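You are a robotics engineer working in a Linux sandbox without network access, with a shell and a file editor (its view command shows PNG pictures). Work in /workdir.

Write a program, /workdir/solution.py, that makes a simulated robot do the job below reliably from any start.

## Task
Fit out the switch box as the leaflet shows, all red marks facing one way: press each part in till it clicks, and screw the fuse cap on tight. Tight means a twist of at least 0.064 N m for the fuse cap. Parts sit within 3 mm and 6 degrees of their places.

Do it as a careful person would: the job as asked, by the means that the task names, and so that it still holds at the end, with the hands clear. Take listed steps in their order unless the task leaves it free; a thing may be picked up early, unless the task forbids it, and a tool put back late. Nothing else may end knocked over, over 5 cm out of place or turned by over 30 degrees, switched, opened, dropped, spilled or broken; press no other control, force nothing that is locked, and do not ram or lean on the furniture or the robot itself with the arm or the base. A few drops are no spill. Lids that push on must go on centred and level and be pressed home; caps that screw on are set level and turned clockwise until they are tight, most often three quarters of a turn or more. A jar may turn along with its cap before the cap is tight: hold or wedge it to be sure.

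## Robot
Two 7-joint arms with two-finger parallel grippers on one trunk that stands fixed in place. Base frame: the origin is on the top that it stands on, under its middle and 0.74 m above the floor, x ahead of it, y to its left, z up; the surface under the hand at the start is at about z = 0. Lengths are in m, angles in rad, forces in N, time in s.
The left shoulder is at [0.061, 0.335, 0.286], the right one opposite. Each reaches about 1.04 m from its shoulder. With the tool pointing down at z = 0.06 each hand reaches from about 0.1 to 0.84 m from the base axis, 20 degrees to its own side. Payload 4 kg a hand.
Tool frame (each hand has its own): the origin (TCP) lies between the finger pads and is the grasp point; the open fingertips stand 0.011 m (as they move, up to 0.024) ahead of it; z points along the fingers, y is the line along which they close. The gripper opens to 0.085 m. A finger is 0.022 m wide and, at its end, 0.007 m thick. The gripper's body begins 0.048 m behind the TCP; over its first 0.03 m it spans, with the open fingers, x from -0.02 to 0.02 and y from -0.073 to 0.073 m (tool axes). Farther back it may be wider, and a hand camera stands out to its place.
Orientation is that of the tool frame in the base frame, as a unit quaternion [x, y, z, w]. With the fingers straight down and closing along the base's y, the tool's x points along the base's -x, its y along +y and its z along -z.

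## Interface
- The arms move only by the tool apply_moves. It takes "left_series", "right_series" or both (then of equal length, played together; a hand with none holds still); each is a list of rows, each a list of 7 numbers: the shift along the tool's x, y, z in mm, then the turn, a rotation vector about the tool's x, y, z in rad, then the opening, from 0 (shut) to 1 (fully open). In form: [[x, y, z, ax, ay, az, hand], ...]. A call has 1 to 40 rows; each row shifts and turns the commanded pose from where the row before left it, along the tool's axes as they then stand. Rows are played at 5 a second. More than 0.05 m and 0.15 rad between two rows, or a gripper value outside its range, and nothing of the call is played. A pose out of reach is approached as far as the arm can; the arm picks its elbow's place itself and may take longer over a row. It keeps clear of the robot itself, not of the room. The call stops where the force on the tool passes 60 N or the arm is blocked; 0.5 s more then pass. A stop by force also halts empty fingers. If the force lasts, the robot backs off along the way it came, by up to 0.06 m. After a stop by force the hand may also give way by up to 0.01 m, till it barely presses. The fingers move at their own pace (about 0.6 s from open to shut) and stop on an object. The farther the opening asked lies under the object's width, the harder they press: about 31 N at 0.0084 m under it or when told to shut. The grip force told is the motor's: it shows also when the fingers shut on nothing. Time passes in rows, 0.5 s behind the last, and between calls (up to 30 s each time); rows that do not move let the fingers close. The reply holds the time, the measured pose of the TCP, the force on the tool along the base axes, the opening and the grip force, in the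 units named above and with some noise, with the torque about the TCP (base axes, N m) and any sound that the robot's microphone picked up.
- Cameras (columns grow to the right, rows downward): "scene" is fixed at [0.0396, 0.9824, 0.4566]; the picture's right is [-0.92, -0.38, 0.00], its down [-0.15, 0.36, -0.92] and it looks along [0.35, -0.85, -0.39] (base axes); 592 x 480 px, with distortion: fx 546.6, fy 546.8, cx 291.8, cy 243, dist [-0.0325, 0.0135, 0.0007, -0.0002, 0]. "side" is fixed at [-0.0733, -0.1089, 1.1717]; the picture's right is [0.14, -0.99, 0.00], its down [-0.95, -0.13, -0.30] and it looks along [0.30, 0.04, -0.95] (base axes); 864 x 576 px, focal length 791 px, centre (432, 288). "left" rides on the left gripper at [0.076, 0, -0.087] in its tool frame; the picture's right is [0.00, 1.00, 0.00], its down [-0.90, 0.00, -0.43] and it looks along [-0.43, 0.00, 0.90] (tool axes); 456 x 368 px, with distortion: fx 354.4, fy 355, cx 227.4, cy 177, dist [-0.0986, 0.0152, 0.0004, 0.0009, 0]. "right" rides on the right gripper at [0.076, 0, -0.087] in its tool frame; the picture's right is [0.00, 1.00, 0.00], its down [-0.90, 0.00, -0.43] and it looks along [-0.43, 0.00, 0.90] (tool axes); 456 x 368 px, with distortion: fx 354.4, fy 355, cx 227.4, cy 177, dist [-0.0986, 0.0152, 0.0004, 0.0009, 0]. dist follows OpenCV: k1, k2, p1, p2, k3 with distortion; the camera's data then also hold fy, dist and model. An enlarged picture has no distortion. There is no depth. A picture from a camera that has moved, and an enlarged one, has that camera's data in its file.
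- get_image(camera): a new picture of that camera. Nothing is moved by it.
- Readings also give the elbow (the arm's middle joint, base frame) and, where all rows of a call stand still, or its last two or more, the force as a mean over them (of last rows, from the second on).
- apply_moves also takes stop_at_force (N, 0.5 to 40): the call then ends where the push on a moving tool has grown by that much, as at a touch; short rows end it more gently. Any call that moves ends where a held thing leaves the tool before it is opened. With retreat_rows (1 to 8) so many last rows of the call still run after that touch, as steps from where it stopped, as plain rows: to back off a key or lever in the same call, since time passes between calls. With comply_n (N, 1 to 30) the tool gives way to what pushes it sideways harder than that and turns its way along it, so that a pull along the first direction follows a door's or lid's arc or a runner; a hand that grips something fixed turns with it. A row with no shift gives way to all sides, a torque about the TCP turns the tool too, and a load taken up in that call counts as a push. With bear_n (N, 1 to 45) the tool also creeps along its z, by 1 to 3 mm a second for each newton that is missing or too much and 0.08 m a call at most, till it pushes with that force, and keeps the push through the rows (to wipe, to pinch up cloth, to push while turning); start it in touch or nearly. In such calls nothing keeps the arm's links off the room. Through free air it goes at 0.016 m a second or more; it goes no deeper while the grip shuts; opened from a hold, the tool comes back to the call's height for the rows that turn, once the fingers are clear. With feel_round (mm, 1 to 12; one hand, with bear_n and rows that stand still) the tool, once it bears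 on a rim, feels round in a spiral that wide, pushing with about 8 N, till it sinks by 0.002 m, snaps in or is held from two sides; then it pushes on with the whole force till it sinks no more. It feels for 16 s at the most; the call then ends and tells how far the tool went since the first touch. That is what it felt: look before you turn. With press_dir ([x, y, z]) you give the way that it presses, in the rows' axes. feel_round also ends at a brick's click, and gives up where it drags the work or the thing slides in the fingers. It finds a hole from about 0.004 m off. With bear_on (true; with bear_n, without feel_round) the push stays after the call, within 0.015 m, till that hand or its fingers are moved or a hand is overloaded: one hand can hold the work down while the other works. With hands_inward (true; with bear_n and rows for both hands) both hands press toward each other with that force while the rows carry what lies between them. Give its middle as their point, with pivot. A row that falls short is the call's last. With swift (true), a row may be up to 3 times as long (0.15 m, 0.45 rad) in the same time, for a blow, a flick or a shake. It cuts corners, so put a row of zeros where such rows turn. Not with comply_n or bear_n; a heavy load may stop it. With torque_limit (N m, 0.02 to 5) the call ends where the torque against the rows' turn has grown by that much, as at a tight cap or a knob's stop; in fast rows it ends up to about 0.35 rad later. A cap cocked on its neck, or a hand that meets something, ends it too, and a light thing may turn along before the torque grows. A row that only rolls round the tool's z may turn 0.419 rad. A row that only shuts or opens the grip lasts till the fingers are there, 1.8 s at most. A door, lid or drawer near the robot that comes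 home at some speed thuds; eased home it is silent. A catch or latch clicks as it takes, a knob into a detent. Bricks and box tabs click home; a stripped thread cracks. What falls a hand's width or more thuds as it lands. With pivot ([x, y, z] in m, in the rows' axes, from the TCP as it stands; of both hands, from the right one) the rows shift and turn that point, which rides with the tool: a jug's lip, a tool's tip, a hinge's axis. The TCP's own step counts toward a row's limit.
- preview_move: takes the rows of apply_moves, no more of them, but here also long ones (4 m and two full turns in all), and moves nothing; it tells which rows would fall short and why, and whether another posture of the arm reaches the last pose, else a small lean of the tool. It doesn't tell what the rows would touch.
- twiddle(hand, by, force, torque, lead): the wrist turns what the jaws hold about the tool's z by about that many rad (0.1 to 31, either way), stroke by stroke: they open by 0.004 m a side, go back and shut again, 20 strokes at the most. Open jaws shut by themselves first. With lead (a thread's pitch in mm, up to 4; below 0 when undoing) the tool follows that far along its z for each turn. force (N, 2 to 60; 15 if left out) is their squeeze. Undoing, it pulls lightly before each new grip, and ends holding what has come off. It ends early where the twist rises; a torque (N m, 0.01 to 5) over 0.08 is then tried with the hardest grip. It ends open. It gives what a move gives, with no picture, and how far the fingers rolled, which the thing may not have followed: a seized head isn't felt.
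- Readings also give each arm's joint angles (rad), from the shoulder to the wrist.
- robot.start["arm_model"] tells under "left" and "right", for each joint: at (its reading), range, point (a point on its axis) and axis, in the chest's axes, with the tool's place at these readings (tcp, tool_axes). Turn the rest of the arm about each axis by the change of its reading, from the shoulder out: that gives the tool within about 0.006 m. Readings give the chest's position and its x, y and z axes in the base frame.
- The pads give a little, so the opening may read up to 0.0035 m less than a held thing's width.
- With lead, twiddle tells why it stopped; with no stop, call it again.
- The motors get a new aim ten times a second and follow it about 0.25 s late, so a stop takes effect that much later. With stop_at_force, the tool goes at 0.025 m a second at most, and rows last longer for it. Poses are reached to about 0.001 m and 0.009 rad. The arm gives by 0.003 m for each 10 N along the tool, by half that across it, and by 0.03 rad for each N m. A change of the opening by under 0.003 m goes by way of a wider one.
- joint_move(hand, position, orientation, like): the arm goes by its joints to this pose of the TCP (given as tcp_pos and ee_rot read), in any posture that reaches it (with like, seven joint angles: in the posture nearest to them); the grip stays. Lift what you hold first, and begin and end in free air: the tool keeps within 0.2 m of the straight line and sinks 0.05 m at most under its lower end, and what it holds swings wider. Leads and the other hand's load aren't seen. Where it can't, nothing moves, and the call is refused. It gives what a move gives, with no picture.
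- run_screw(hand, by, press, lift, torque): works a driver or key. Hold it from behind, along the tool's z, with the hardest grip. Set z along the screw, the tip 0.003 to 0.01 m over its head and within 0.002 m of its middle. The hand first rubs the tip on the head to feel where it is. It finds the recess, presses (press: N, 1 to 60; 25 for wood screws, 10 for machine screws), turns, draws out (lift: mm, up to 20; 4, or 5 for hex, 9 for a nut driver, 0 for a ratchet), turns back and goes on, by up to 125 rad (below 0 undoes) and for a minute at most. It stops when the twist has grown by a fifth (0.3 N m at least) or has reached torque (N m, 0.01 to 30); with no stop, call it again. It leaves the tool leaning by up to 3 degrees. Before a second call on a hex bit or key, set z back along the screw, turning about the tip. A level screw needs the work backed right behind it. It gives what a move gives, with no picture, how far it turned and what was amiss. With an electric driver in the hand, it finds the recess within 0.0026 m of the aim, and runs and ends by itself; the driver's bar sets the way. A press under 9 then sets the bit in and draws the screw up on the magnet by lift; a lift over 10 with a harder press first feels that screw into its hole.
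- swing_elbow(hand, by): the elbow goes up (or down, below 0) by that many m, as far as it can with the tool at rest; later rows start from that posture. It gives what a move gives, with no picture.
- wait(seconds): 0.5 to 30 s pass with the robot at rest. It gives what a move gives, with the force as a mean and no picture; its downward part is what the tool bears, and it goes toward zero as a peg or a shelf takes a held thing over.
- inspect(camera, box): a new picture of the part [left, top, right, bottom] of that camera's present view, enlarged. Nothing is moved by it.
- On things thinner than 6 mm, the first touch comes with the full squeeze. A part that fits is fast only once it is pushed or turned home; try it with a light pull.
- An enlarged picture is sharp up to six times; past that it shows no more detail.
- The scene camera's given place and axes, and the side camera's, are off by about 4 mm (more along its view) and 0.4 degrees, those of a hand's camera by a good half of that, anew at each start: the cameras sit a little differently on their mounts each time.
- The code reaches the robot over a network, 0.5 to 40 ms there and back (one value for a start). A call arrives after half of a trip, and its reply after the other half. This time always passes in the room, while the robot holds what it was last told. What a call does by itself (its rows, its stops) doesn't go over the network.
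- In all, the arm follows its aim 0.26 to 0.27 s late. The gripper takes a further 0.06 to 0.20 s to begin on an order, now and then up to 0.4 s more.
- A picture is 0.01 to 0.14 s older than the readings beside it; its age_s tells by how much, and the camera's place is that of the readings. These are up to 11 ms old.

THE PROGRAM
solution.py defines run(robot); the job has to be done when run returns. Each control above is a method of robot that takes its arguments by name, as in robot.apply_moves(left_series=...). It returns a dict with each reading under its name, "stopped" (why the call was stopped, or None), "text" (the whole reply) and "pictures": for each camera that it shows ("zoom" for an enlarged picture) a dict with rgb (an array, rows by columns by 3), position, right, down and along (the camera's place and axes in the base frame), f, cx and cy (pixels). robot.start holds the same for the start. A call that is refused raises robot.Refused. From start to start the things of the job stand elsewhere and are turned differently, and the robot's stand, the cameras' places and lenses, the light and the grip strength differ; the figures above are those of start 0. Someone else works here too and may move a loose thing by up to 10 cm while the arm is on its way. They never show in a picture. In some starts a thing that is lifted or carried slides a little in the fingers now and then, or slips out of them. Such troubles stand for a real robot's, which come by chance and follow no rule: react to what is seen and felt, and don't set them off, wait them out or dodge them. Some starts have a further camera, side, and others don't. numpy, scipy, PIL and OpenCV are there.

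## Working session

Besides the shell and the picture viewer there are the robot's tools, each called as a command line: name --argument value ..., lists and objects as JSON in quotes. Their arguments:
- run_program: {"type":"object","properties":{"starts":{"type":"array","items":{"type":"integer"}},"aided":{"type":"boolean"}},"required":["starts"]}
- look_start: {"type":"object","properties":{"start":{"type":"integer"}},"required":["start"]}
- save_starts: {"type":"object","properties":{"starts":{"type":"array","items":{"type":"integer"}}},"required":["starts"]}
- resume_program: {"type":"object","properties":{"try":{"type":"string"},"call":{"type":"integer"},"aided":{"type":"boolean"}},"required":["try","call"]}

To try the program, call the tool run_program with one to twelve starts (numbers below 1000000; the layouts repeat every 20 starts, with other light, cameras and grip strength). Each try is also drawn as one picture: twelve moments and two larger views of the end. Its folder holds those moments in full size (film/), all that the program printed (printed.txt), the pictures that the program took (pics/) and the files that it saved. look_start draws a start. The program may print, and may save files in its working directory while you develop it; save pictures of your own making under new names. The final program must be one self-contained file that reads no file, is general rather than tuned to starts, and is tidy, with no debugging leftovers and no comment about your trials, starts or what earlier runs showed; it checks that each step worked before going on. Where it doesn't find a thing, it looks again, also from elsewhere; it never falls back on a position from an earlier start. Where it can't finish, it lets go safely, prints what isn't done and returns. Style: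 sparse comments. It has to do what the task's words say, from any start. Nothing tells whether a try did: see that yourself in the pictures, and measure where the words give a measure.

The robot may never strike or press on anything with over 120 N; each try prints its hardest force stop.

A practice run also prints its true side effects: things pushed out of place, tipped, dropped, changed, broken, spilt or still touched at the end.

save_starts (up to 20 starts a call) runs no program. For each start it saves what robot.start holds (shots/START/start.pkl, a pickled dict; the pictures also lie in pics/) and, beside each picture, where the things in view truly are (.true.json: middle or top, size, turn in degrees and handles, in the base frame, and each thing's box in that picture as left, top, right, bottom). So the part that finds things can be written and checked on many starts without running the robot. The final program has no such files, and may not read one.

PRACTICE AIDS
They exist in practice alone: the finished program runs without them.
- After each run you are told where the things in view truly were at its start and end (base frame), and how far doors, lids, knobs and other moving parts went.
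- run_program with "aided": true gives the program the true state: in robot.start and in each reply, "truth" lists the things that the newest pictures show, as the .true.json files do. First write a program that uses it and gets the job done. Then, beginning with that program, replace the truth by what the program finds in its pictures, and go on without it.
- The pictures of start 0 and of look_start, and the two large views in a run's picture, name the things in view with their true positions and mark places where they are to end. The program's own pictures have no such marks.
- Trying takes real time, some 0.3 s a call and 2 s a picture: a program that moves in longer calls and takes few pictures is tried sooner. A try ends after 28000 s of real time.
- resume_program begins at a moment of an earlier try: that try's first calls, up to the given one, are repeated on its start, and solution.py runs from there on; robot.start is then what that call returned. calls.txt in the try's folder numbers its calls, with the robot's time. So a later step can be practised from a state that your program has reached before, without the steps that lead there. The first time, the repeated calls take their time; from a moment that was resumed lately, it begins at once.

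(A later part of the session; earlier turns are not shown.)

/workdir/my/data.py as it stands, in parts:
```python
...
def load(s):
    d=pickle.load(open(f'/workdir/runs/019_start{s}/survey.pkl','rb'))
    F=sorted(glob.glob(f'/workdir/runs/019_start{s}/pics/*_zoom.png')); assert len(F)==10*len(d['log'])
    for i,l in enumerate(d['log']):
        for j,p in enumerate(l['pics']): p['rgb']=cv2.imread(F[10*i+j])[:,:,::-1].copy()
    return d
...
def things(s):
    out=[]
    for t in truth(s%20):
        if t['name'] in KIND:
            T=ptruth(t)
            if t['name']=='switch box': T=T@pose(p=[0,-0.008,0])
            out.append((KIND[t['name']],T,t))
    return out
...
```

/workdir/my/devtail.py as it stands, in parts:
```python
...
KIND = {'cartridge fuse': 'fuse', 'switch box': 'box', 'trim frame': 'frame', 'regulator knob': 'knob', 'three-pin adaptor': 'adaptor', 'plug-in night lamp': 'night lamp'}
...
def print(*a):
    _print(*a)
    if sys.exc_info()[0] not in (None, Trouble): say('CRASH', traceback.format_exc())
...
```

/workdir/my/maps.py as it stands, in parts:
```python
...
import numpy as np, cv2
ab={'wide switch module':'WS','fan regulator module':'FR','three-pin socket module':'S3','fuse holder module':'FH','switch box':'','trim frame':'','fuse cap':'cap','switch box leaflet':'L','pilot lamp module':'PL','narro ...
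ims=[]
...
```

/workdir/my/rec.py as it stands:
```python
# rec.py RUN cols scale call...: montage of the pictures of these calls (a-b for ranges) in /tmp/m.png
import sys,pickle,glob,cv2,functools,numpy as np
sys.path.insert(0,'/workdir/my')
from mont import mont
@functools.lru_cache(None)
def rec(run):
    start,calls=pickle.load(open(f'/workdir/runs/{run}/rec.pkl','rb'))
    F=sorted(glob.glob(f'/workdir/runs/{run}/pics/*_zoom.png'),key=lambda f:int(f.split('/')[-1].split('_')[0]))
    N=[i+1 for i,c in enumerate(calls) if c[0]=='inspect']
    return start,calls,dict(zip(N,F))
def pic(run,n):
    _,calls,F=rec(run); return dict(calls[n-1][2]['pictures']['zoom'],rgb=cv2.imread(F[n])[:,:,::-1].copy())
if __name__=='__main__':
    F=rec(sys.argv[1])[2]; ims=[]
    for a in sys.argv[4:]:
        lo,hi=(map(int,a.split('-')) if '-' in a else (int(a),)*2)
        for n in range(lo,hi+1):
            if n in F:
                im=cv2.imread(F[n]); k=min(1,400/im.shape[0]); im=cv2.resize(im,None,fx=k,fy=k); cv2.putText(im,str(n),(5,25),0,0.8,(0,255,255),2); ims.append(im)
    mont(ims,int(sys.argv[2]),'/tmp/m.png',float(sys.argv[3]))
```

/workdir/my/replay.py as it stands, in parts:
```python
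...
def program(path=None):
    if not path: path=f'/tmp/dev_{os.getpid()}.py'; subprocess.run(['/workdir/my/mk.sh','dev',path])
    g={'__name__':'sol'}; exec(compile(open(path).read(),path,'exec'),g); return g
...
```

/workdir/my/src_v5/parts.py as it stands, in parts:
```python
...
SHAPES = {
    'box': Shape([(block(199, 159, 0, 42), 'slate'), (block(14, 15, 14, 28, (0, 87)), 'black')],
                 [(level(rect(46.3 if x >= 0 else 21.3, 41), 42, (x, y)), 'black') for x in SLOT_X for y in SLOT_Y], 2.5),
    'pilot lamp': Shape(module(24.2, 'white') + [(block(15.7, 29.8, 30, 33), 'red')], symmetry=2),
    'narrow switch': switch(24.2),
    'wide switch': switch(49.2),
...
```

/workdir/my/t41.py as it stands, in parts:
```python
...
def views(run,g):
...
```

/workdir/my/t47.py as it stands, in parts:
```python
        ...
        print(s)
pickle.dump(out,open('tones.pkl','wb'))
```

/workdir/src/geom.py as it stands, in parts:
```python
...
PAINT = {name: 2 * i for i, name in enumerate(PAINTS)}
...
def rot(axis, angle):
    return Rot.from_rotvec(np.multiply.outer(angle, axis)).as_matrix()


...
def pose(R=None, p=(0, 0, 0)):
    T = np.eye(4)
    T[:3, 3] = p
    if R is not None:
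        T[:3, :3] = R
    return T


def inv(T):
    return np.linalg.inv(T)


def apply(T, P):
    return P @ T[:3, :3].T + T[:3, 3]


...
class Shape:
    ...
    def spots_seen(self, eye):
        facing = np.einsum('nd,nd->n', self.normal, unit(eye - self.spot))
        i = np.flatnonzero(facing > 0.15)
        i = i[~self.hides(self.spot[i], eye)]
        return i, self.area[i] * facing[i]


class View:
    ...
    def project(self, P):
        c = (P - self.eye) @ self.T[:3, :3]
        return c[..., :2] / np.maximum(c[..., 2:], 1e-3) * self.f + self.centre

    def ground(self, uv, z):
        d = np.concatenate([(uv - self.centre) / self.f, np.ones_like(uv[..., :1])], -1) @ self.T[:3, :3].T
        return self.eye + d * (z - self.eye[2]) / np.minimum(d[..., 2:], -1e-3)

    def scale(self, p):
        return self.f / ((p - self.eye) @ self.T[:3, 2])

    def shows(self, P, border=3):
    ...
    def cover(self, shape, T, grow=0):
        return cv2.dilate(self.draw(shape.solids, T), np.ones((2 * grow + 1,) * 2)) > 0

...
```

```bash
cd /workdir/my; export OMP_NUM_THREADS=1 OPENBLAS_NUM_THREADS=1
cat > t48.py <<'P'
# paints after white balance
import sys,glob,os,collections
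from t41 import *
g=program(); globals().update({k:v for k,v in g.items() if not k.startswith('__')})
name=lambda t:KIND.get(t['name'],t['name'].replace(' module',''))
tone=lambda rgb: np.log(rgb+12)@np.float32([[1/3,1,-.5],[1/3,0,1],[1/3,-1,-.5]])
old=pickle.load(open('tones.pkl','rb')); D=collections.defaultdict(list); names={v:k for k,v in PAINT.items()}; gains={}
for run in sorted(os.path.basename(d) for d in glob.glob('/workdir/runs/02[7-8]*')):
    gain=gains[run]={h:np.array([81,90,98])/np.median([x[4] for x in old if x[:3]==(run,h,'box')],0) for h in ('left','right')}
    for n,k,r,make in views(run,g):
        if n>420 or n<42 or n%2: continue
        v=make(); G=gain[k['camera']]; rgb=np.minimum(v.rgb*G,min(255,255*G.min())); things=[]
        for t in r.get('truth',[]):
            kind=name(t)
            if kind=='blue parts tray': kind='tray'
            if kind not in SHAPES or t['tilt']>1: continue
            sh=SHAPES[kind]; Rm=rot(Z,np.radians(t['yaw'])); things.append((kind,sh,pose(Rm,np.array(t['centre'])-Rm@sh.middle)))
        v.blockers+=[(sh,T,0.001) for kind,sh,T in things]; B=list(v.blockers)
        for j,(kind,sh,T) in enumerate(things):
            if kind in('leaflet','tray') or kind!='box' and T[2,3]>0.02 or v.scale(apply(T,sh.middle))<1800 and kind not in('box','frame'): continue
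            v.blockers=B[:j+1]+B[j+2:]
            i,area=sh.spots_seen(apply(inv(T),v.eye)); P=apply(T,sh.spot[i]); ok=v.shows(P); i=i[ok]
            uv=v.project(P[ok]).round().astype(int); c=tone(rgb[uv[:,1],uv[:,0]]); key=sh.paint[i]+(sh.normal[i,2]<0.5)
            for q in np.unique(key):
                a=c[key==q]; D[names[q//2*2],q%2,kind].append(a[np.random.permutation(len(a))[:10]])
        if k['box'][2]-k['box'][0]>400:
            ok=v.open>0
            for kind,sh,T in things:
                if kind!='tray': ok&=~v.cover(sh,T,6)
            c=tone(rgb[ok][::97]); P=v.ground(np.argwhere(ok)[::97,::-1].astype(float),0); c=c[(P[:,0]>0.1)&(P[:,0]<0.5)&(np.abs(P[:,1])<0.42)]
            D['wood',0,''].append(c[c[:,1]>0.2][:60]); D['blue',0,''].append(c[c[:,1]<-0.3][:60])
pickle.dump(gains,open('gains.pkl','wb')); pickle.dump(dict(D),open('paints.pkl','wb'))
for key in sorted(D):
    a=np.concatenate(D[key])
    if len(a)>40: q=np.percentile(a,[10,50,90],axis=0); print('%-6s %d %-16s %5d'%(*key,len(a)),*['%5.2f %5.2f %5.2f |'%tuple(q[:,j]) for j in range(3)])
P
time python3 t48.py
```

```text
black  0 box               1882  2.87  3.79  4.49 | -0.21 -0.01  0.04 | -0.02 -0.00  0.02 |
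black  0 fan regulator      268  4.35  4.72  5.38 | -0.03  0.01  0.04 | -0.00  0.01  0.02 |
black  0 fuse cap           188  3.47  3.78  4.52 | -0.38 -0.03  0.45 | -0.06 -0.01  0.10 |
black  0 fuse holder        395  3.77  4.18  4.67 | -0.09 -0.02  0.03 | -0.03 -0.01  0.01 |
black  1 box                312  3.02  3.42  4.12 |  0.03  0.29  0.52 | -0.03 -0.00  0.02 |
black  1 fan regulator      297  2.96  3.26  4.01 | -0.75 -0.57 -0.19 | -0.11 -0.06 -0.03 |
black  1 fuse cap           203  2.84  3.21  3.61 | -0.76 -0.63  0.50 | -0.11 -0.07  0.00 |
black  1 fuse holder        361  2.98  3.38  3.86 | -0.69 -0.49  0.45 | -0.10 -0.06 -0.01 |
black  1 narrow switch      526  2.93  3.21  3.87 | -0.72 -0.46  0.55 | -0.10 -0.05  0.01 |
black  1 pilot lamp         304  2.94  3.34  4.23 | -0.64 -0.31  0.58 | -0.12 -0.05  0.02 |
black  1 three-pin socket   290  3.00  3.44  4.12 | -0.64 -0.36  0.56 | -0.09 -0.04  0.05 |
black  1 two-pin socket     320  2.88  3.25  4.11 | -0.64 -0.02  0.55 | -0.10 -0.04  0.02 |
black  1 wide switch        329  2.92  3.24  4.11 | -0.65 -0.37  0.65 | -0.10 -0.05  0.02 |
blue   0                  20271  4.14  4.50  4.71 | -0.69 -0.55 -0.40 | -0.07 -0.06 -0.05 |
brass  0 fuse holder        294  3.62  4.52  5.27 |  0.31  1.00  1.22 |  0.08  0.31  0.37 |
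brass  1 fuse holder        287  2.75  3.27  4.42 | -0.01  0.59  1.07 | -0.02  0.08  0.30 |
brown  0 frame             2509  3.91  4.36  4.65 |  0.19  0.58  0.77 | -0.11 -0.05 -0.03 |
brown  1 frame             2547  3.28  3.65  4.11 | -0.30  0.19  0.63 | -0.18 -0.12 -0.06 |
cream  0 three-pin socket   334  4.76  5.20  5.39 |  0.19  0.24  0.27 |  0.06  0.07  0.08 |
cream  1 three-pin socket   317  4.18  4.45  4.81 | -0.03  0.14  0.55 | -0.00  0.05  0.07 |
green  0 night lamp          85  4.12  4.44  4.83 | -0.29 -0.20  0.45 |  0.24  0.78  0.85 |
green  1 night lamp         139  3.95  4.27  4.96 | -0.09  0.04  0.19 |  0.02  0.29  0.75 |
grey   0 two-pin socket     340  4.47  4.90  5.12 | -0.07 -0.05 -0.02 | -0.02 -0.01  0.00 |
grey   1 two-pin socket     315  3.87  4.14  4.48 | -0.36 -0.06  0.29 | -0.07 -0.03 -0.00 |
hole   0 adaptor            226  3.50  3.95  4.45 | -0.05 -0.02  0.01 | -0.02 -0.01  0.01 |
hole   0 fuse holder        236  2.58  2.94  3.63 | -0.00  0.59  1.34 | -0.11  0.04  0.32 |
hole   0 three-pin socket   244  3.58  4.20  4.47 |  0.25  0.40  0.47 |  0.09  0.12  0.13 |
hole   0 two-pin socket     278  3.50  3.81  4.33 | -0.16 -0.10 -0.05 | -0.03 -0.01  0.01 |
lead   0 knob               167  4.25  4.65  4.95 | -0.08 -0.06  0.09 | -0.02 -0.01  0.00 |
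lead   1 knob               208  3.48  3.95  4.36 | -0.49  0.06  0.36 | -0.06 -0.03 -0.01 |
red    0 fan regulator      176  4.44  4.74  5.19 |  0.23  0.75  1.18 | -0.58 -0.36 -0.08 |
red    0 knob               101  4.08  4.27  4.79 |  0.37  0.98  1.34 | -0.61 -0.46 -0.21 |
red    0 narrow switch      356  3.89  4.38  4.80 |  0.72  1.10  1.57 | -0.71 -0.53 -0.35 |
red    0 pilot lamp         248  4.27  4.43  4.98 |  0.44  1.07  1.61 | -0.72 -0.52 -0.19 |
red    0 wide switch        134  3.92  4.43  4.96 |  0.45  1.07  1.52 | -0.68 -0.52 -0.22 |
red    1 pilot lamp         203  3.90  4.34  4.95 |  0.07  0.78  1.28 | -0.57 -0.36 -0.01 |
slate  0 box               3312  3.96  4.53  4.78 | -0.21 -0.16 -0.11 | -0.00  0.01  0.02 |
slate  1 box               1621  3.40  3.88  4.23 | -0.15  0.16  0.51 | -0.03 -0.01  0.02 |
steel  0 fan regulator       61  4.70  5.19  5.39 | -0.02  0.01  0.03 | -0.01  0.01  0.02 |
steel  0 fuse                94  4.29  4.99  5.42 | -0.40 -0.04  0.01 | -0.06 -0.01  0.00 |
steel  1 fan regulator      185  4.60  4.93  5.23 |  0.01  0.03  0.05 |  0.00  0.01  0.02 |
steel  1 fuse               243  3.73  4.24  4.44 | -0.18 -0.08  0.00 | -0.04 -0.02  0.01 |
white  0 adaptor            280  4.62  5.13  5.37 |  0.01  0.03  0.09 | -0.00  0.01  0.01 |
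white  0 fan regulator      308  5.07  5.39  5.54 |  0.00  0.03  0.04 | -0.00  0.01  0.02 |
white  0 narrow switch      545  4.71  5.25  5.47 |  0.00  0.03  0.05 | -0.00  0.01  0.02 |
white  0 night lamp         140  4.54  5.09  5.39 |  0.02  0.05  0.28 | -0.00  0.01  0.04 |
white  0 pilot lamp         277  4.64  5.24  5.47 | -0.03  0.03  0.16 | -0.05  0.00  0.01 |
white  0 wide switch        263  4.80  5.28  5.48 | -0.00  0.03  0.05 | -0.00  0.01  0.02 |
white  1 adaptor            258  4.22  4.47  4.78 | -0.18  0.26  0.45 | -0.05 -0.00  0.01 |
white  1 fan regulator      289  4.28  4.52  4.95 | -0.29 -0.15  0.02 | -0.05 -0.03  0.00 |
white  1 narrow switch      515  4.17  4.51  4.99 | -0.29 -0.04  0.31 | -0.05 -0.02  0.01 |
white  1 night lamp         168  3.65  4.41  4.66 |  0.13  0.35  0.53 | -0.02  0.00  0.03 |
white  1 pilot lamp         291  4.26  4.60  4.94 | -0.23 -0.02  0.32 | -0.05 -0.01  0.01 |
white  1 wide switch        263  4.17  4.50  4.91 | -0.27 -0.04  0.34 | -0.05 -0.01  0.02 |
wood   0                  20025  4.29  4.67  4.87 |  0.38  0.50  0.59 | -0.01  0.01  0.03 |
yellow 0 fuse cap           145  4.40  4.72  5.00 |  1.15  1.21  1.33 |  0.42  0.45  0.51 |
real	0m20.718s
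user	0m18.874s
sys	0m1.193s
```

```bash
cd /workdir && ls && wc -l src/*.py && cat my/mk.sh && cat src/geom.py src/parts.py
```

```text
my
pics
runs
shots
solution.py
src
start0
  127 src/arm.py
  164 src/find.py
  365 src/geom.py
   27 src/hand.py
  303 src/job.py
   56 src/kin.py
   69 src/parts.py
  121 src/plan.py
  154 src/room.py
  326 src/scout.py
  140 src/see.py
 1852 total
#!/bin/bash
# mk.sh [dev] [out]: builds solution.py
cd /workdir; python3 - "$@" <<'P'
import re,sys
parts=[re.sub(r'(?m)^from (geom|kin|parts|find|hand|see|arm|room|plan|scout) import \*\n','',open(f'src/{m}.py').read()).strip('\n') for m in 'geom parts find hand see kin arm room plan scout job'.split()]
s='\n\n\n'.join(parts)+'\n'
if sys.argv[1:2]==['dev']: s+=open('my/devtail.py').read()
open(sys.argv[2] if sys.argv[2:] else 'solution.py','w').write(s)
P
import collections
import contextlib
import functools
import itertools

import cv2
import numpy as np
from scipy.sparse.csgraph import dijkstra
from scipy.spatial import ConvexHull, cKDTree
from scipy.spatial.transform import Rotation as Rot

MM = 0.001
X, Y, Z = np.eye(3)

# Mean and spread of log brightness, log red/blue and log green/magenta on faces that look up.
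PAINTS = {
    'wood': (4.55, 0.57, 0.02, 0.45, 0.11, 0.025),
    'blue': (4.45, -0.53, -0.06, 0.45, 0.14, 0.025),
    'white': (5.35, 0.03, 0.01, 0.22, 0.07, 0.025),
    'cream': (5.3, 0.25, 0.075, 0.22, 0.07, 0.025),
    'grey': (4.95, -0.05, 0, 0.24, 0.07, 0.025),
    'lead': (4.7, -0.03, 0, 0.3, 0.07, 0.025),
    'steel': (4.9, 0, 0, 0.4, 0.09, 0.025),
    'black': (3.8, -0.02, 0, 0.5, 0.16, 0.03),
    'hole': (3.5, 0.1, 0.03, 0.4, 0.35, 0.08),
    'red': (4.6, 1.0, -0.45, 0.35, 0.42, 0.15),
    'green': (4.5, -0.2, 0.7, 0.35, 0.15, 0.2),
    'yellow': (4.65, 1.25, 0.48, 0.3, 0.25, 0.12),
    'brass': (4.6, 0.9, 0.25, 0.6, 0.3, 0.1),
    'brown': (4.3, 0.62, -0.05, 0.36, 0.2, 0.025),
    'slate': (4.62, -0.21, 0.01, 0.27, 0.08, 0.02),
    'unknown': (0, 0, 0, 0.1, 0.1, 0.1),
}

PAINT = {name: 2 * i for i, name in enumerate(PAINTS)}
# How much it counts that a light paint shows darker than it is, as in the hand's shadow.
SHADE = 0.65


def colour_table():
    """For each colour, how surely it is each paint, on a flat and on a steep face, and not the table or a tray."""
    rgb = np.indices((64,) * 3, np.float32).reshape(3, -1).T * 4 + 2
    tone = np.log(rgb + 12) @ np.float32([[1 / 3, 1, -0.5], [1 / 3, 0, 1], [1 / 3, -1, -0.5]])
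    table = np.empty((len(rgb), 2 * len(PAINTS)), np.float32)
    for k, (model, steep) in enumerate(itertools.product(np.float32(list(PAINTS.values())), (0, 1))):
        mean, spread = model[:3] * (1 - steep * np.float32([0.14, 0.3, 0.3])), np.hypot(model[3:], steep * np.float32([0.25, 0.3, 0.04]))
        off = (tone - mean) / spread
        off[:, 0] *= np.where((off[:, 0] < 0) & (mean[0] > 4.5) & (k > 3), SHADE, 1)
        table[:, k] = np.exp(-0.5 * np.square(off).sum(1))
    ground = table[:, PAINT['wood']] + table[:, PAINT['blue']]
    for k, near in enumerate(table.T):
        near /= near + 0.03 + ground * (k > 3)
    return table


LIKENESS = colour_table()
PAINT_BYTES, NEUTRAL = np.uint8(255 * LIKENESS), 89


def unit(v):
    return v / (np.linalg.norm(v, axis=-1, keepdims=True) + 1e-12)


def rot(axis, angle):
    return Rot.from_rotvec(np.multiply.outer(angle, axis)).as_matrix()


def rotvec(R):
    return Rot.from_matrix(R).as_rotvec()


def pose(R=None, p=(0, 0, 0)):
    T = np.eye(4)
    T[:3, 3] = p
    if R is not None:
        T[:3, :3] = R
    return T


def inv(T):
    return np.linalg.inv(T)


def apply(T, P):
    return P @ T[:3, :3].T + T[:3, 3]


def shifted(T, d):
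    return pose(T[:3, :3], T[:3, 3] + d)


def ring(r, n=24):
    a = np.arange(n) * 2 * np.pi / n
    return r * np.c_[np.cos(a), np.sin(a)]


def rect(w, l):
    return np.array([[w, l], [-w, l], [-w, -l], [w, -l]]) / 2


def level(outline, z, at=(0, 0)):
    return np.c_[outline + at, np.full(len(outline), z)]


def block(w, l, z0, z1, at=(0, 0), r=0):
    if not r:
        return np.r_[level(rect(w, l), z0, at), level(rect(w, l), z1, at)]
    ball = np.concatenate([level(ring(r * np.cos(a), 12), r * np.sin(a)) for a in np.radians(np.arange(-90, 91, 30))])
    return (block(w - 2 * r, l - 2 * r, z0 + r, z1 - r, at)[:, None] + ball).reshape(-1, 3)


def lathe(*profile, at=(0, 0), n=24):
    return np.concatenate([level(ring(r, n), z, at) for r, z in profile])


class Shape:
    """Convex solids and flat marks, given in mm as (points, paint), sampled along edges and faces."""

    def __init__(self, solids, marks=(), step=1.0, symmetry=1):
        self.solids, self.marks, self.symmetry = list(solids), list(marks), symmetry
        edges, faces, planes = [], [], []
        rng = np.random.default_rng(0)

        def add_edge(a, b, left, right, crease):
            n = max(1, round(np.linalg.norm(b - a) / step))
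            points = a + np.outer((np.arange(n) + 0.5) / n, b - a)
            edges.append(np.c_[points, np.tile([*unit(b - a), *left, *right, crease, np.linalg.norm(b - a) / n], (n, 1))])

        for points, paint in solids:
            hull = ConvexHull(points)
            normal = hull.equations[:, :3]
            planes.append(np.unique(hull.equations.round(6), axis=0) * [1, 1, 1, MM])
            bend = np.einsum('nd,nkd->nk', normal, normal[hull.neighbors])
            for i, k in np.argwhere((bend < 0.9999) & (hull.neighbors > np.arange(len(bend))[:, None])):
                add_edge(*points[np.delete(hull.simplices[i], k)], normal[i], normal[hull.neighbors[i, k]], bend[i, k] < 0.6)
            tri = points[hull.simplices]
            area = np.linalg.norm(np.cross(tri[:, 1] - tri[:, 0], tri[:, 2] - tri[:, 0]), axis=1) / 2
            n = int(area.sum() / (3 * step) ** 2) + 1
            pick = np.searchsorted(np.cumsum(area), (np.arange(n) + 0.5) / n * area.sum())
            spots = np.einsum('nk,nkd->nd', rng.dirichlet([1, 1, 1], n), tri[pick])
            faces.append(np.c_[spots, normal[pick], np.tile([area.sum() / n, PAINT[paint]], (n, 1))])
        faces = np.concatenate(faces)
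        for outline, paint in marks:
            ahead, middle = np.roll(outline, -1, axis=0), outline.mean(0)
            up = np.cross(outline - middle, ahead - middle).sum(0) / 2
            area, up = np.linalg.norm(up), unit(up)
            for a, b in zip(outline, ahead):
                add_edge(a, b, up, up, True)
            faces = faces[(np.abs((faces[:, :3] - middle) @ up) > 0.6)
                          | (np.cross(ahead - outline, faces[:, None, :3] - outline) @ up < 0).any(1)]
            spots = np.concatenate([middle + k * (outline[::len(outline) // 4] - middle) for k in (0.25, 0.55)]) + 0.3 * up
            weight = max(area, min(4 * area, 200)) / len(spots)
            faces = np.r_[faces, np.c_[spots, np.tile([*up, weight, PAINT[paint]], (len(spots), 1))]]
        edges = np.concatenate(edges)
        self.point, self.tangent, self.side = edges[:, :3] * MM, edges[:, 3:6], edges[:, 6:12].reshape(-1, 2, 3)
        self.crease, self.length = edges[:, 12] > 0, edges[:, 13]
        self.spot, self.normal, self.area, self.paint = faces[:, :3] * MM, faces[:, 3:6], faces[:, 6], faces[:, 7].astype(int)
        self.planes, self.first = np.concatenate(planes), np.cumsum([0] + [len(p) for p in planes[:-1]])
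        corners = np.concatenate([s[0] for s in solids]) * MM
        self.corners = corners[ConvexHull(corners).vertices]
        self.middle = (corners.min(0) + corners.max(0)) / 2
        self.radius = np.linalg.norm(self.corners - self.middle, axis=1).max()
        cloud = np.r_[corners, self.point, self.spot]
        self.cloud = cloud[np.unique((cloud / (3 * step * MM)).round(), axis=0, return_index=True)[1]]
        self.templates = {}

    def hides(self, P, eye, margin=-0.15 * MM):
        d = P @ self.planes[:, :3].T + self.planes[:, 3] - margin
        rate = self.planes[:, :3] @ eye + self.planes[:, 3] - margin - d
        t = -d / np.where(np.abs(rate) < 1e-9, 1e-9, rate)
        enter = np.maximum.reduceat(np.where(rate <= -1e-9, t, 0), self.first, axis=1)
        leave = np.minimum.reduceat(np.where(rate <= -1e-9, 1, t), self.first, axis=1)
        return (np.maximum(enter, 0) < np.minimum(leave, 1)).any(1)

    def distance(self, P):
        return np.maximum.reduceat(P @ self.planes[:, :3].T + self.planes[:, 3], self.first, axis=1).min(1)

    def edges_seen(self, eye):
        facing = np.einsum('nkd,nd->nk', self.side, unit(eye - self.point))
        front = (facing > 0).sum(1)
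        i = np.flatnonzero((front == 1) | (front == 2) & self.crease & (facing.min(1) > 0.08))
        return i[~self.hides(self.point[i], eye)]

    def spots_seen(self, eye):
        facing = np.einsum('nd,nd->n', self.normal, unit(eye - self.spot))
        i = np.flatnonzero(facing > 0.15)
        i = i[~self.hides(self.spot[i], eye)]
        return i, self.area[i] * facing[i]


class View:
    """One undistorted picture with the pose of its camera."""

    def __init__(self, picture, mount=np.eye(4)):
        axes = Rot.from_matrix(np.c_[picture['right'], picture['down'], picture['along']]).as_matrix()
        self.given = pose(axes, picture['position'])
        self.T = self.given @ mount
        self.f, self.centre = picture['f'], np.array([picture['cx'], picture['cy']]) - 0.5
        self.rgb = cv2.GaussianBlur(picture['rgb'].astype(np.float32), (0, 0), 0.8)
        self.size = np.array(self.rgb.shape[1::-1])
        self.colour = (self.rgb.astype(np.int32) >> 2) @ np.int32([4096, 64, 1])
        self.open = np.ones(self.rgb.shape[:2], np.uint8)
        self.blockers, self.accounted = [], np.zeros((2, *self.open.shape), np.uint8)

    @property
    def eye(self):
        return self.T[:3, 3]

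    def project(self, P):
        c = (P - self.eye) @ self.T[:3, :3]
        return c[..., :2] / np.maximum(c[..., 2:], 1e-3) * self.f + self.centre

    def ground(self, uv, z):
        d = np.concatenate([(uv - self.centre) / self.f, np.ones_like(uv[..., :1])], -1) @ self.T[:3, :3].T
        return self.eye + d * (z - self.eye[2]) / np.minimum(d[..., 2:], -1e-3)

    def scale(self, p):
        return self.f / ((p - self.eye) @ self.T[:3, 2])

    def shows(self, P, border=3):
        uv, rays = self.project(P), unit(P - self.eye)
        ok = ((uv > border) & (uv < self.size - 1 - border)).all(1)
        for shape, T, margin in self.blockers:
            middle = apply(T, shape.middle)
            near = ok & (np.linalg.norm(np.cross(rays, middle - self.eye), axis=1) < shape.radius + margin)
            if near.any():
                ok[near] = ~shape.hides(apply(inv(T), P[near]), apply(inv(T), self.eye), margin)
        return ok

    def outline(self, shape, T):
        """Indices, places, pixels and pixel normals of the shape's visible edge samples."""
        i = shape.edges_seen(apply(inv(T), self.eye))
        i = i[self.shows(apply(T, shape.point[i]))]
        P = apply(T, shape.point[i])
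        uv = self.project(P)
        t = self.project(P + 1e-4 * shape.tangent[i] @ T[:3, :3].T) - uv
        seen = np.linalg.norm(t, axis=1) / (1e-4 * self.scale(P)) * shape.length[i]
        return i, P, uv, unit(t[:, ::-1] * [1, -1]), seen

    def draw(self, pieces, T):
        paints = np.zeros_like(self.open)
        for points, paint in sorted(pieces, key=lambda piece: piece[0][:, 2].max()):
            uv = self.project(apply(T, points * MM)).clip(-5000, 5000).round().astype(np.int32)
            cv2.fillConvexPoly(paints, cv2.convexHull(uv), PAINT[paint])
        return paints

    def cover(self, shape, T, grow=0):
        return cv2.dilate(self.draw(shape.solids, T), np.ones((2 * grow + 1,) * 2)) > 0

    def account_for(self, shape, T):
        """Notes the edges and paints that a known thing explains, so that they are no evidence of another."""
        paints, (_, P, uv, _, _) = self.draw(shape.solids + shape.marks, T), self.outline(shape, T)
        for pixel, scale in zip(uv.round().astype(int).tolist(), self.scale(P)):
            cv2.circle(self.accounted[0], pixel, int(0.0016 * scale) + 1, 1, -1)
        self.accounted[1] = (paints > 0) & (np.maximum(LIKENESS[self.colour, paints], LIKENESS[self.colour, paints + 1]) > 0.7)

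    def pick(self, image, P):
        u, v = np.moveaxis(np.clip(self.project(P) + 1.5, 0, self.size + 1).astype(int), -1, 0)
        return np.pad(image, 1)[v, u]

    @functools.lru_cache(4)
    def evidence(self):
        """Maps at four scales that speak for edges by direction and for paints by slope."""
        dx, dy = (cv2.Sobel(self.rgb, -1, 1 - a, a) / 4 for a in (0, 1))
        xx, yy, xy = (dx * dx).sum(2), (dy * dy).sum(2), (dx * dy).sum(2)
        strength = np.clip((np.sqrt(xx + yy) / (np.linalg.norm(self.rgb, axis=2) + 40) - 0.025) / 0.1, 0, 1)
        turn = np.arctan2(2 * xy, xx - yy)[..., None] - np.arange(8, dtype=np.float32) * np.pi / 4
        m, maps = np.dstack([np.uint8(255 * strength[..., None] * np.maximum(np.cos(turn), 0) ** 2), PAINT_BYTES[self.colour]]), []
        for layers, accounted in zip((m[..., :8], m[..., 8:]), self.accounted > 0):
            layers[accounted] = np.minimum(layers[accounted], NEUTRAL)
        m[self.open == 0] = NEUTRAL
        for _ in range(4):
            maps.append(np.pad(cv2.GaussianBlur(m, (3, 3), 0.6), ((1, 1), (1, 1), (0, 0)), constant_values=NEUTRAL))
            m[..., :8] = cv2.dilate(m[..., :8].copy(), np.ones((3, 3)))
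            m = cv2.resize(m, None, fx=0.5, fy=0.5)
        return maps


def sample(image, uv):
    uv = uv.astype(np.float32)
    return cv2.remap(image, uv[..., 0], uv[..., 1], cv2.INTER_LINEAR, borderMode=cv2.BORDER_REPLICATE)


def find_edges(view, uv, normal, reach):
    """Offset in pixels to the likeliest edge along each normal, and its contrast."""
    n = int(reach) + 3
    steps = np.arange(-n - 1, n + 2)
    line = uv[:, None] + steps[:, None] * normal[:, None]
    aside = 1.2 * normal[:, None, ::-1] * [1, -1]
    profile = (sample(view.rgb, line) + sample(view.rgb, line + aside) + sample(view.rgb, line - aside)) / 3
    slope = np.linalg.norm(profile[:, 2:] - profile[:, :-2], axis=2)
    contrast = slope / (np.linalg.norm(profile[:, 1:-1], axis=2) + 40)
    a, b, c = slope[:, :-2], slope[:, 1:-1], slope[:, 2:]
    worth = np.where((b >= a) & (b > c), np.sqrt(np.minimum(contrast[:, 1:-1], 0.25)), 0)
    k = np.argmax(worth * np.exp(-(steps[2:-2] / reach) ** 2), axis=1)
    rows = np.arange(len(uv))
    a, b, c = a[rows, k], b[rows, k], c[rows, k]
    return steps[2:-2][k] + (a - c) / np.minimum(2 * (a - 2 * b + c), -1e-6), worth[rows, k] ** 2


def edge_terms(view, shape, T, reach):
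    """Edge misses in m, their weights, and their slopes by a shift and a turn of the shape about its middle."""
    i, P, uv, normal, seen = view.outline(shape, T)
    if not len(i):
        return i, P, np.zeros((0, 3)), np.zeros(0), np.zeros(0), seen
    scale = view.scale(P)
    miss, contrast = find_edges(view, uv, normal, max(reach * scale.mean(), 1.5))
    pull = np.c_[normal, -np.einsum('nd,nd->n', normal, uv - view.centre) / view.f] @ view.T[:3, :3].T
    return i, P, pull, miss / scale, np.clip((contrast - 0.012) / 0.04, 0, 1), seen


def nudge(T, d, about):
    R = Rot.from_rotvec(d[3:]).as_matrix()
    return pose(R, about + d[:3] - R @ about) @ T


def refine(shape, views, T, slack, reaches=(3, 2, 1.2, 0.7, 0.5), axes=np.eye(3)):
    """Fits the pose to the pictures' edges; slack is the leeway for shifts and turns along the given axes."""
    start, frame = T, np.kron(np.eye(2), axes)
    prior = frame @ np.diag(1 / np.square(slack)) @ frame.T
    for reach in np.array(reaches) * MM:
        middle = apply(T, shape.middle)
        _, P, pull, miss, sure, seen = (np.concatenate(v) for v in zip(*(edge_terms(v, shape, T, reach) for v in views)))
        J = np.c_[pull, np.cross(P - middle, pull)]
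        off = np.r_[middle - apply(start, shape.middle), rotvec(T[:3, :3] @ start[:3, :3].T)]
        d = np.zeros(6)
        for width in (1, 0.5, 0.35):
            w = sure * seen / (1 + ((miss - J @ d) / (width * reach)) ** 2) ** 2 / (1.5 * reach) ** 2
            d = np.linalg.solve(J.T * w @ J + prior, J.T * w @ miss - prior @ off)
        T = nudge(T, d, middle)
    return T


def support(shape, views, T, within=0.6 * MM):
    """Share of the visible outline that lies on edges in the pictures, and the visible length in mm."""
    found = total = 0
    for view in views:
        i, P, _, miss, sure, seen = edge_terms(view, shape, T, within)
        if len(i):
            found += (sure * seen)[np.abs(miss) < max(within, 1 / view.scale(P).mean())].sum()
            total += seen.sum()
    return found / max(total, 1), total


def calibrate(shape, views, T, slack):
    """Fits the camera's place on its mount together with the pose of one thing seen from several sides."""
    mount, prior = np.eye(4), np.diag(1 / np.square([*slack, 0.004, 0.004, 0.004, 0.007, 0.007, 0.007]))
    off = np.zeros(12)
    for reach in np.array([5, 4, 3, 2, 1.5, 1, 0.7, 0.7]) * MM:
        middle, rows = apply(T, shape.middle), []
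        for view in views:
            view.T = view.given @ mount
            _, P, pull, miss, sure, seen = edge_terms(view, shape, T, reach)
            R = view.T[:3, :3]
            rows.append((np.c_[pull, np.cross(P - middle, pull), -pull @ R, -np.cross(P - view.eye, pull) @ R], miss, sure * seen))
        J, miss, sure = (np.concatenate(v) for v in zip(*rows))
        d = np.zeros(12)
        for width in (1, 0.5, 0.35):
            w = sure / (1 + ((miss - J @ d) / (width * reach)) ** 2) ** 2 / (1.5 * reach) ** 2
            d = np.linalg.solve(J.T * w @ J + prior, J.T * w @ miss - prior @ off)
        off += d
        T, mount = nudge(T, d[:6], middle), mount @ nudge(np.eye(4), d[6:], np.zeros(3))
    for view in views:
        view.T = view.given @ mount
    return T, mount
from geom import *

SLOT_X, SLOT_Y = (-62.5, -37.5, 0, 50), (42, -42)
RACK_PLACES = (('fuse', (61, -95, 0)), ('frame', (-42, 15, 7)), ('frame', (-42, 100, 7)))
THREE_PINS, TWO_PINS = ((3.9, (0, 11.1)), (2.9, (9.55, -11.1)), (2.9, (-9.55, -11.1))), ((2.9, (9.55, 0)), (2.9, (-9.55, 0)))


def module(width, paint):
    return [(block(width, 45, 18.2, 30), paint), (block(width - 4.4, 40, 0, 18.2), 'black')]


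def holes(pattern, z):
    return [(level(ring(r, 16), z, at), 'hole') for r, at in pattern]


def pins(pattern, z):
    return [(lathe((r - 0.4, 0), (r - 0.4, z), at=at, n=12), 'brass') for r, at in pattern]


def switch(width):
    rocker, mark = block(width - 5, 36, 30, 31), level(rect(10, 6), 0, (0, 12))
    rocker[4:, 2], mark[:, 2] = 32.6 + 0.075 * rocker[4:, 1], 32.7 + 0.075 * mark[:, 1]
    return Shape(module(width, 'white') + [(rocker, 'white')], [(mark, 'red')])


def dial():
    dots = [(level(ring(1.15, 8), 30, (19.7 * np.sin(a), 19.7 * np.cos(a))), 'black') for a in np.arange(1, 6) * np.pi / 3.5]
    return Shape(module(49.2, 'white') + [(lathe((3, 30), (3, 41)), 'steel')], dots + [(level(ring(1.9, 12), 30, (0, 19.8)), 'red')])


def rack():
    solids = [(block(7, 154, 0, 7, (x, 57)), 'grey') for x in (-102, 18)] + [(lathe((9.1, 0), (9.1, 12.2), at=RACK_PLACES[0][1][:2]), 'black')]
    stands = ((-92, THREE_PINS), (-7, TWO_PINS))
    return Shape(solids + [(block(49.6, 47.6, 0, 19.3, (x, -95)), 'grey') for x, _ in stands],
                 [(outline + [x, -95, 0], paint) for x, pattern in stands for outline, paint in holes(pattern, 19.3)], 1.5)


def leaflet():
    sheet, prop = (np.array([(x, y, z) for x in (-w, w) for y, z in side])
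                   for w, side in ((210, ((0, 0), (2, 0), (191, 265), (193, 265))), (208, ((4, 0), (193, 0), (193, 260)))))
    return Shape([(sheet, 'white'), (prop, 'unknown')], step=4)


SHAPES = {
    'box': Shape([(block(199, 159, 0, 42), 'slate'), (block(14, 15, 14, 28, (0, 87)), 'black')],
                 [(level(rect(46.3 if x >= 0 else 21.3, 41), 42, (x, y)), 'black') for x in SLOT_X for y in SLOT_Y], 2.5),
    'pilot lamp': Shape(module(24.2, 'white') + [(block(15.7, 29.8, 30, 33), 'red')], symmetry=2),
    'narrow switch': switch(24.2),
    'wide switch': switch(49.2),
    'three-pin socket': Shape(module(49.3, 'cream'), holes(THREE_PINS, 30)),
    'two-pin socket': Shape(module(49.3, 'grey'), holes(TWO_PINS, 30), symmetry=2),
    'fan regulator': dial(),
    'fuse holder': Shape(module(24.0, 'black') + [(lathe((6.7, 30), (6.7, 36)), 'brass')], holes([(4.4, (0, 0))], 36), symmetry=2),
    'frame': Shape([(block(163, 5.7, 0, 10, (0, y)), 'brown') for y in (-26.7, 26.7)]
                   + [(block(5.7, 54, 0, 9.8, (x, 0)), 'brown') for x in (-78.65, 78.65)], step=1.5, symmetry=2),
    'fuse': Shape([(lathe((3.05, 0), (3.05, 31.7), n=16), 'steel')], symmetry=12),
    'knob': Shape([(lathe((14.9, 0), (14.9, 12), (14.3, 15.3), (13.3, 16.5), n=32), 'lead')], [(level(rect(3, 10.7), 16.9, (0, 6.7)), 'red')]),
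    'fuse cap': Shape([(lathe((11, 0), (11, 18.5), (9, 20), n=32), 'black')], [(level(ring(6.1, 16), 20), 'yellow')], symmetry=12),
    'adaptor': Shape([(block(39.8, 41.8, 16.5, 48, r=2.6), 'white')] + pins(THREE_PINS, 16.5), holes(THREE_PINS, 48)),
    'night lamp': Shape([(block(40, 33.8, 16, 36, r=2.6), 'white'), (lathe((14, 36), (15.2, 47), (12.6, 55.6), (6.6, 61)), 'green')]
                        + pins(TWO_PINS, 16), symmetry=2),
    'tray': Shape([(block(292, 302, 0, 4), 'blue')] + [(block(290, 9, 0, 16, (0, y)), 'blue') for y in (-155.5, 155.5)]
                  + [(block(9, 300, 0, 16, (x, 0)), 'blue') for x in (-150.5, 150.5)], step=2.5, symmetry=2),
    'rack': rack(),
    'leaflet': leaflet(),
    'trunk': Shape([(points, 'unknown') for points in (lathe((51, 0), (51, 46)), lathe((40, 46), (40, 92)), block(190, 60, 90, 112, (-23, 0)),
                    np.r_[level(ring(19, 12), 110, (-8, 0)), level(ring(19, 12), 800, (-215, 0))])], step=3),
    'arm base': Shape([(lathe((52, 0), (56, 340), n=12), 'unknown')], step=3),
}
```

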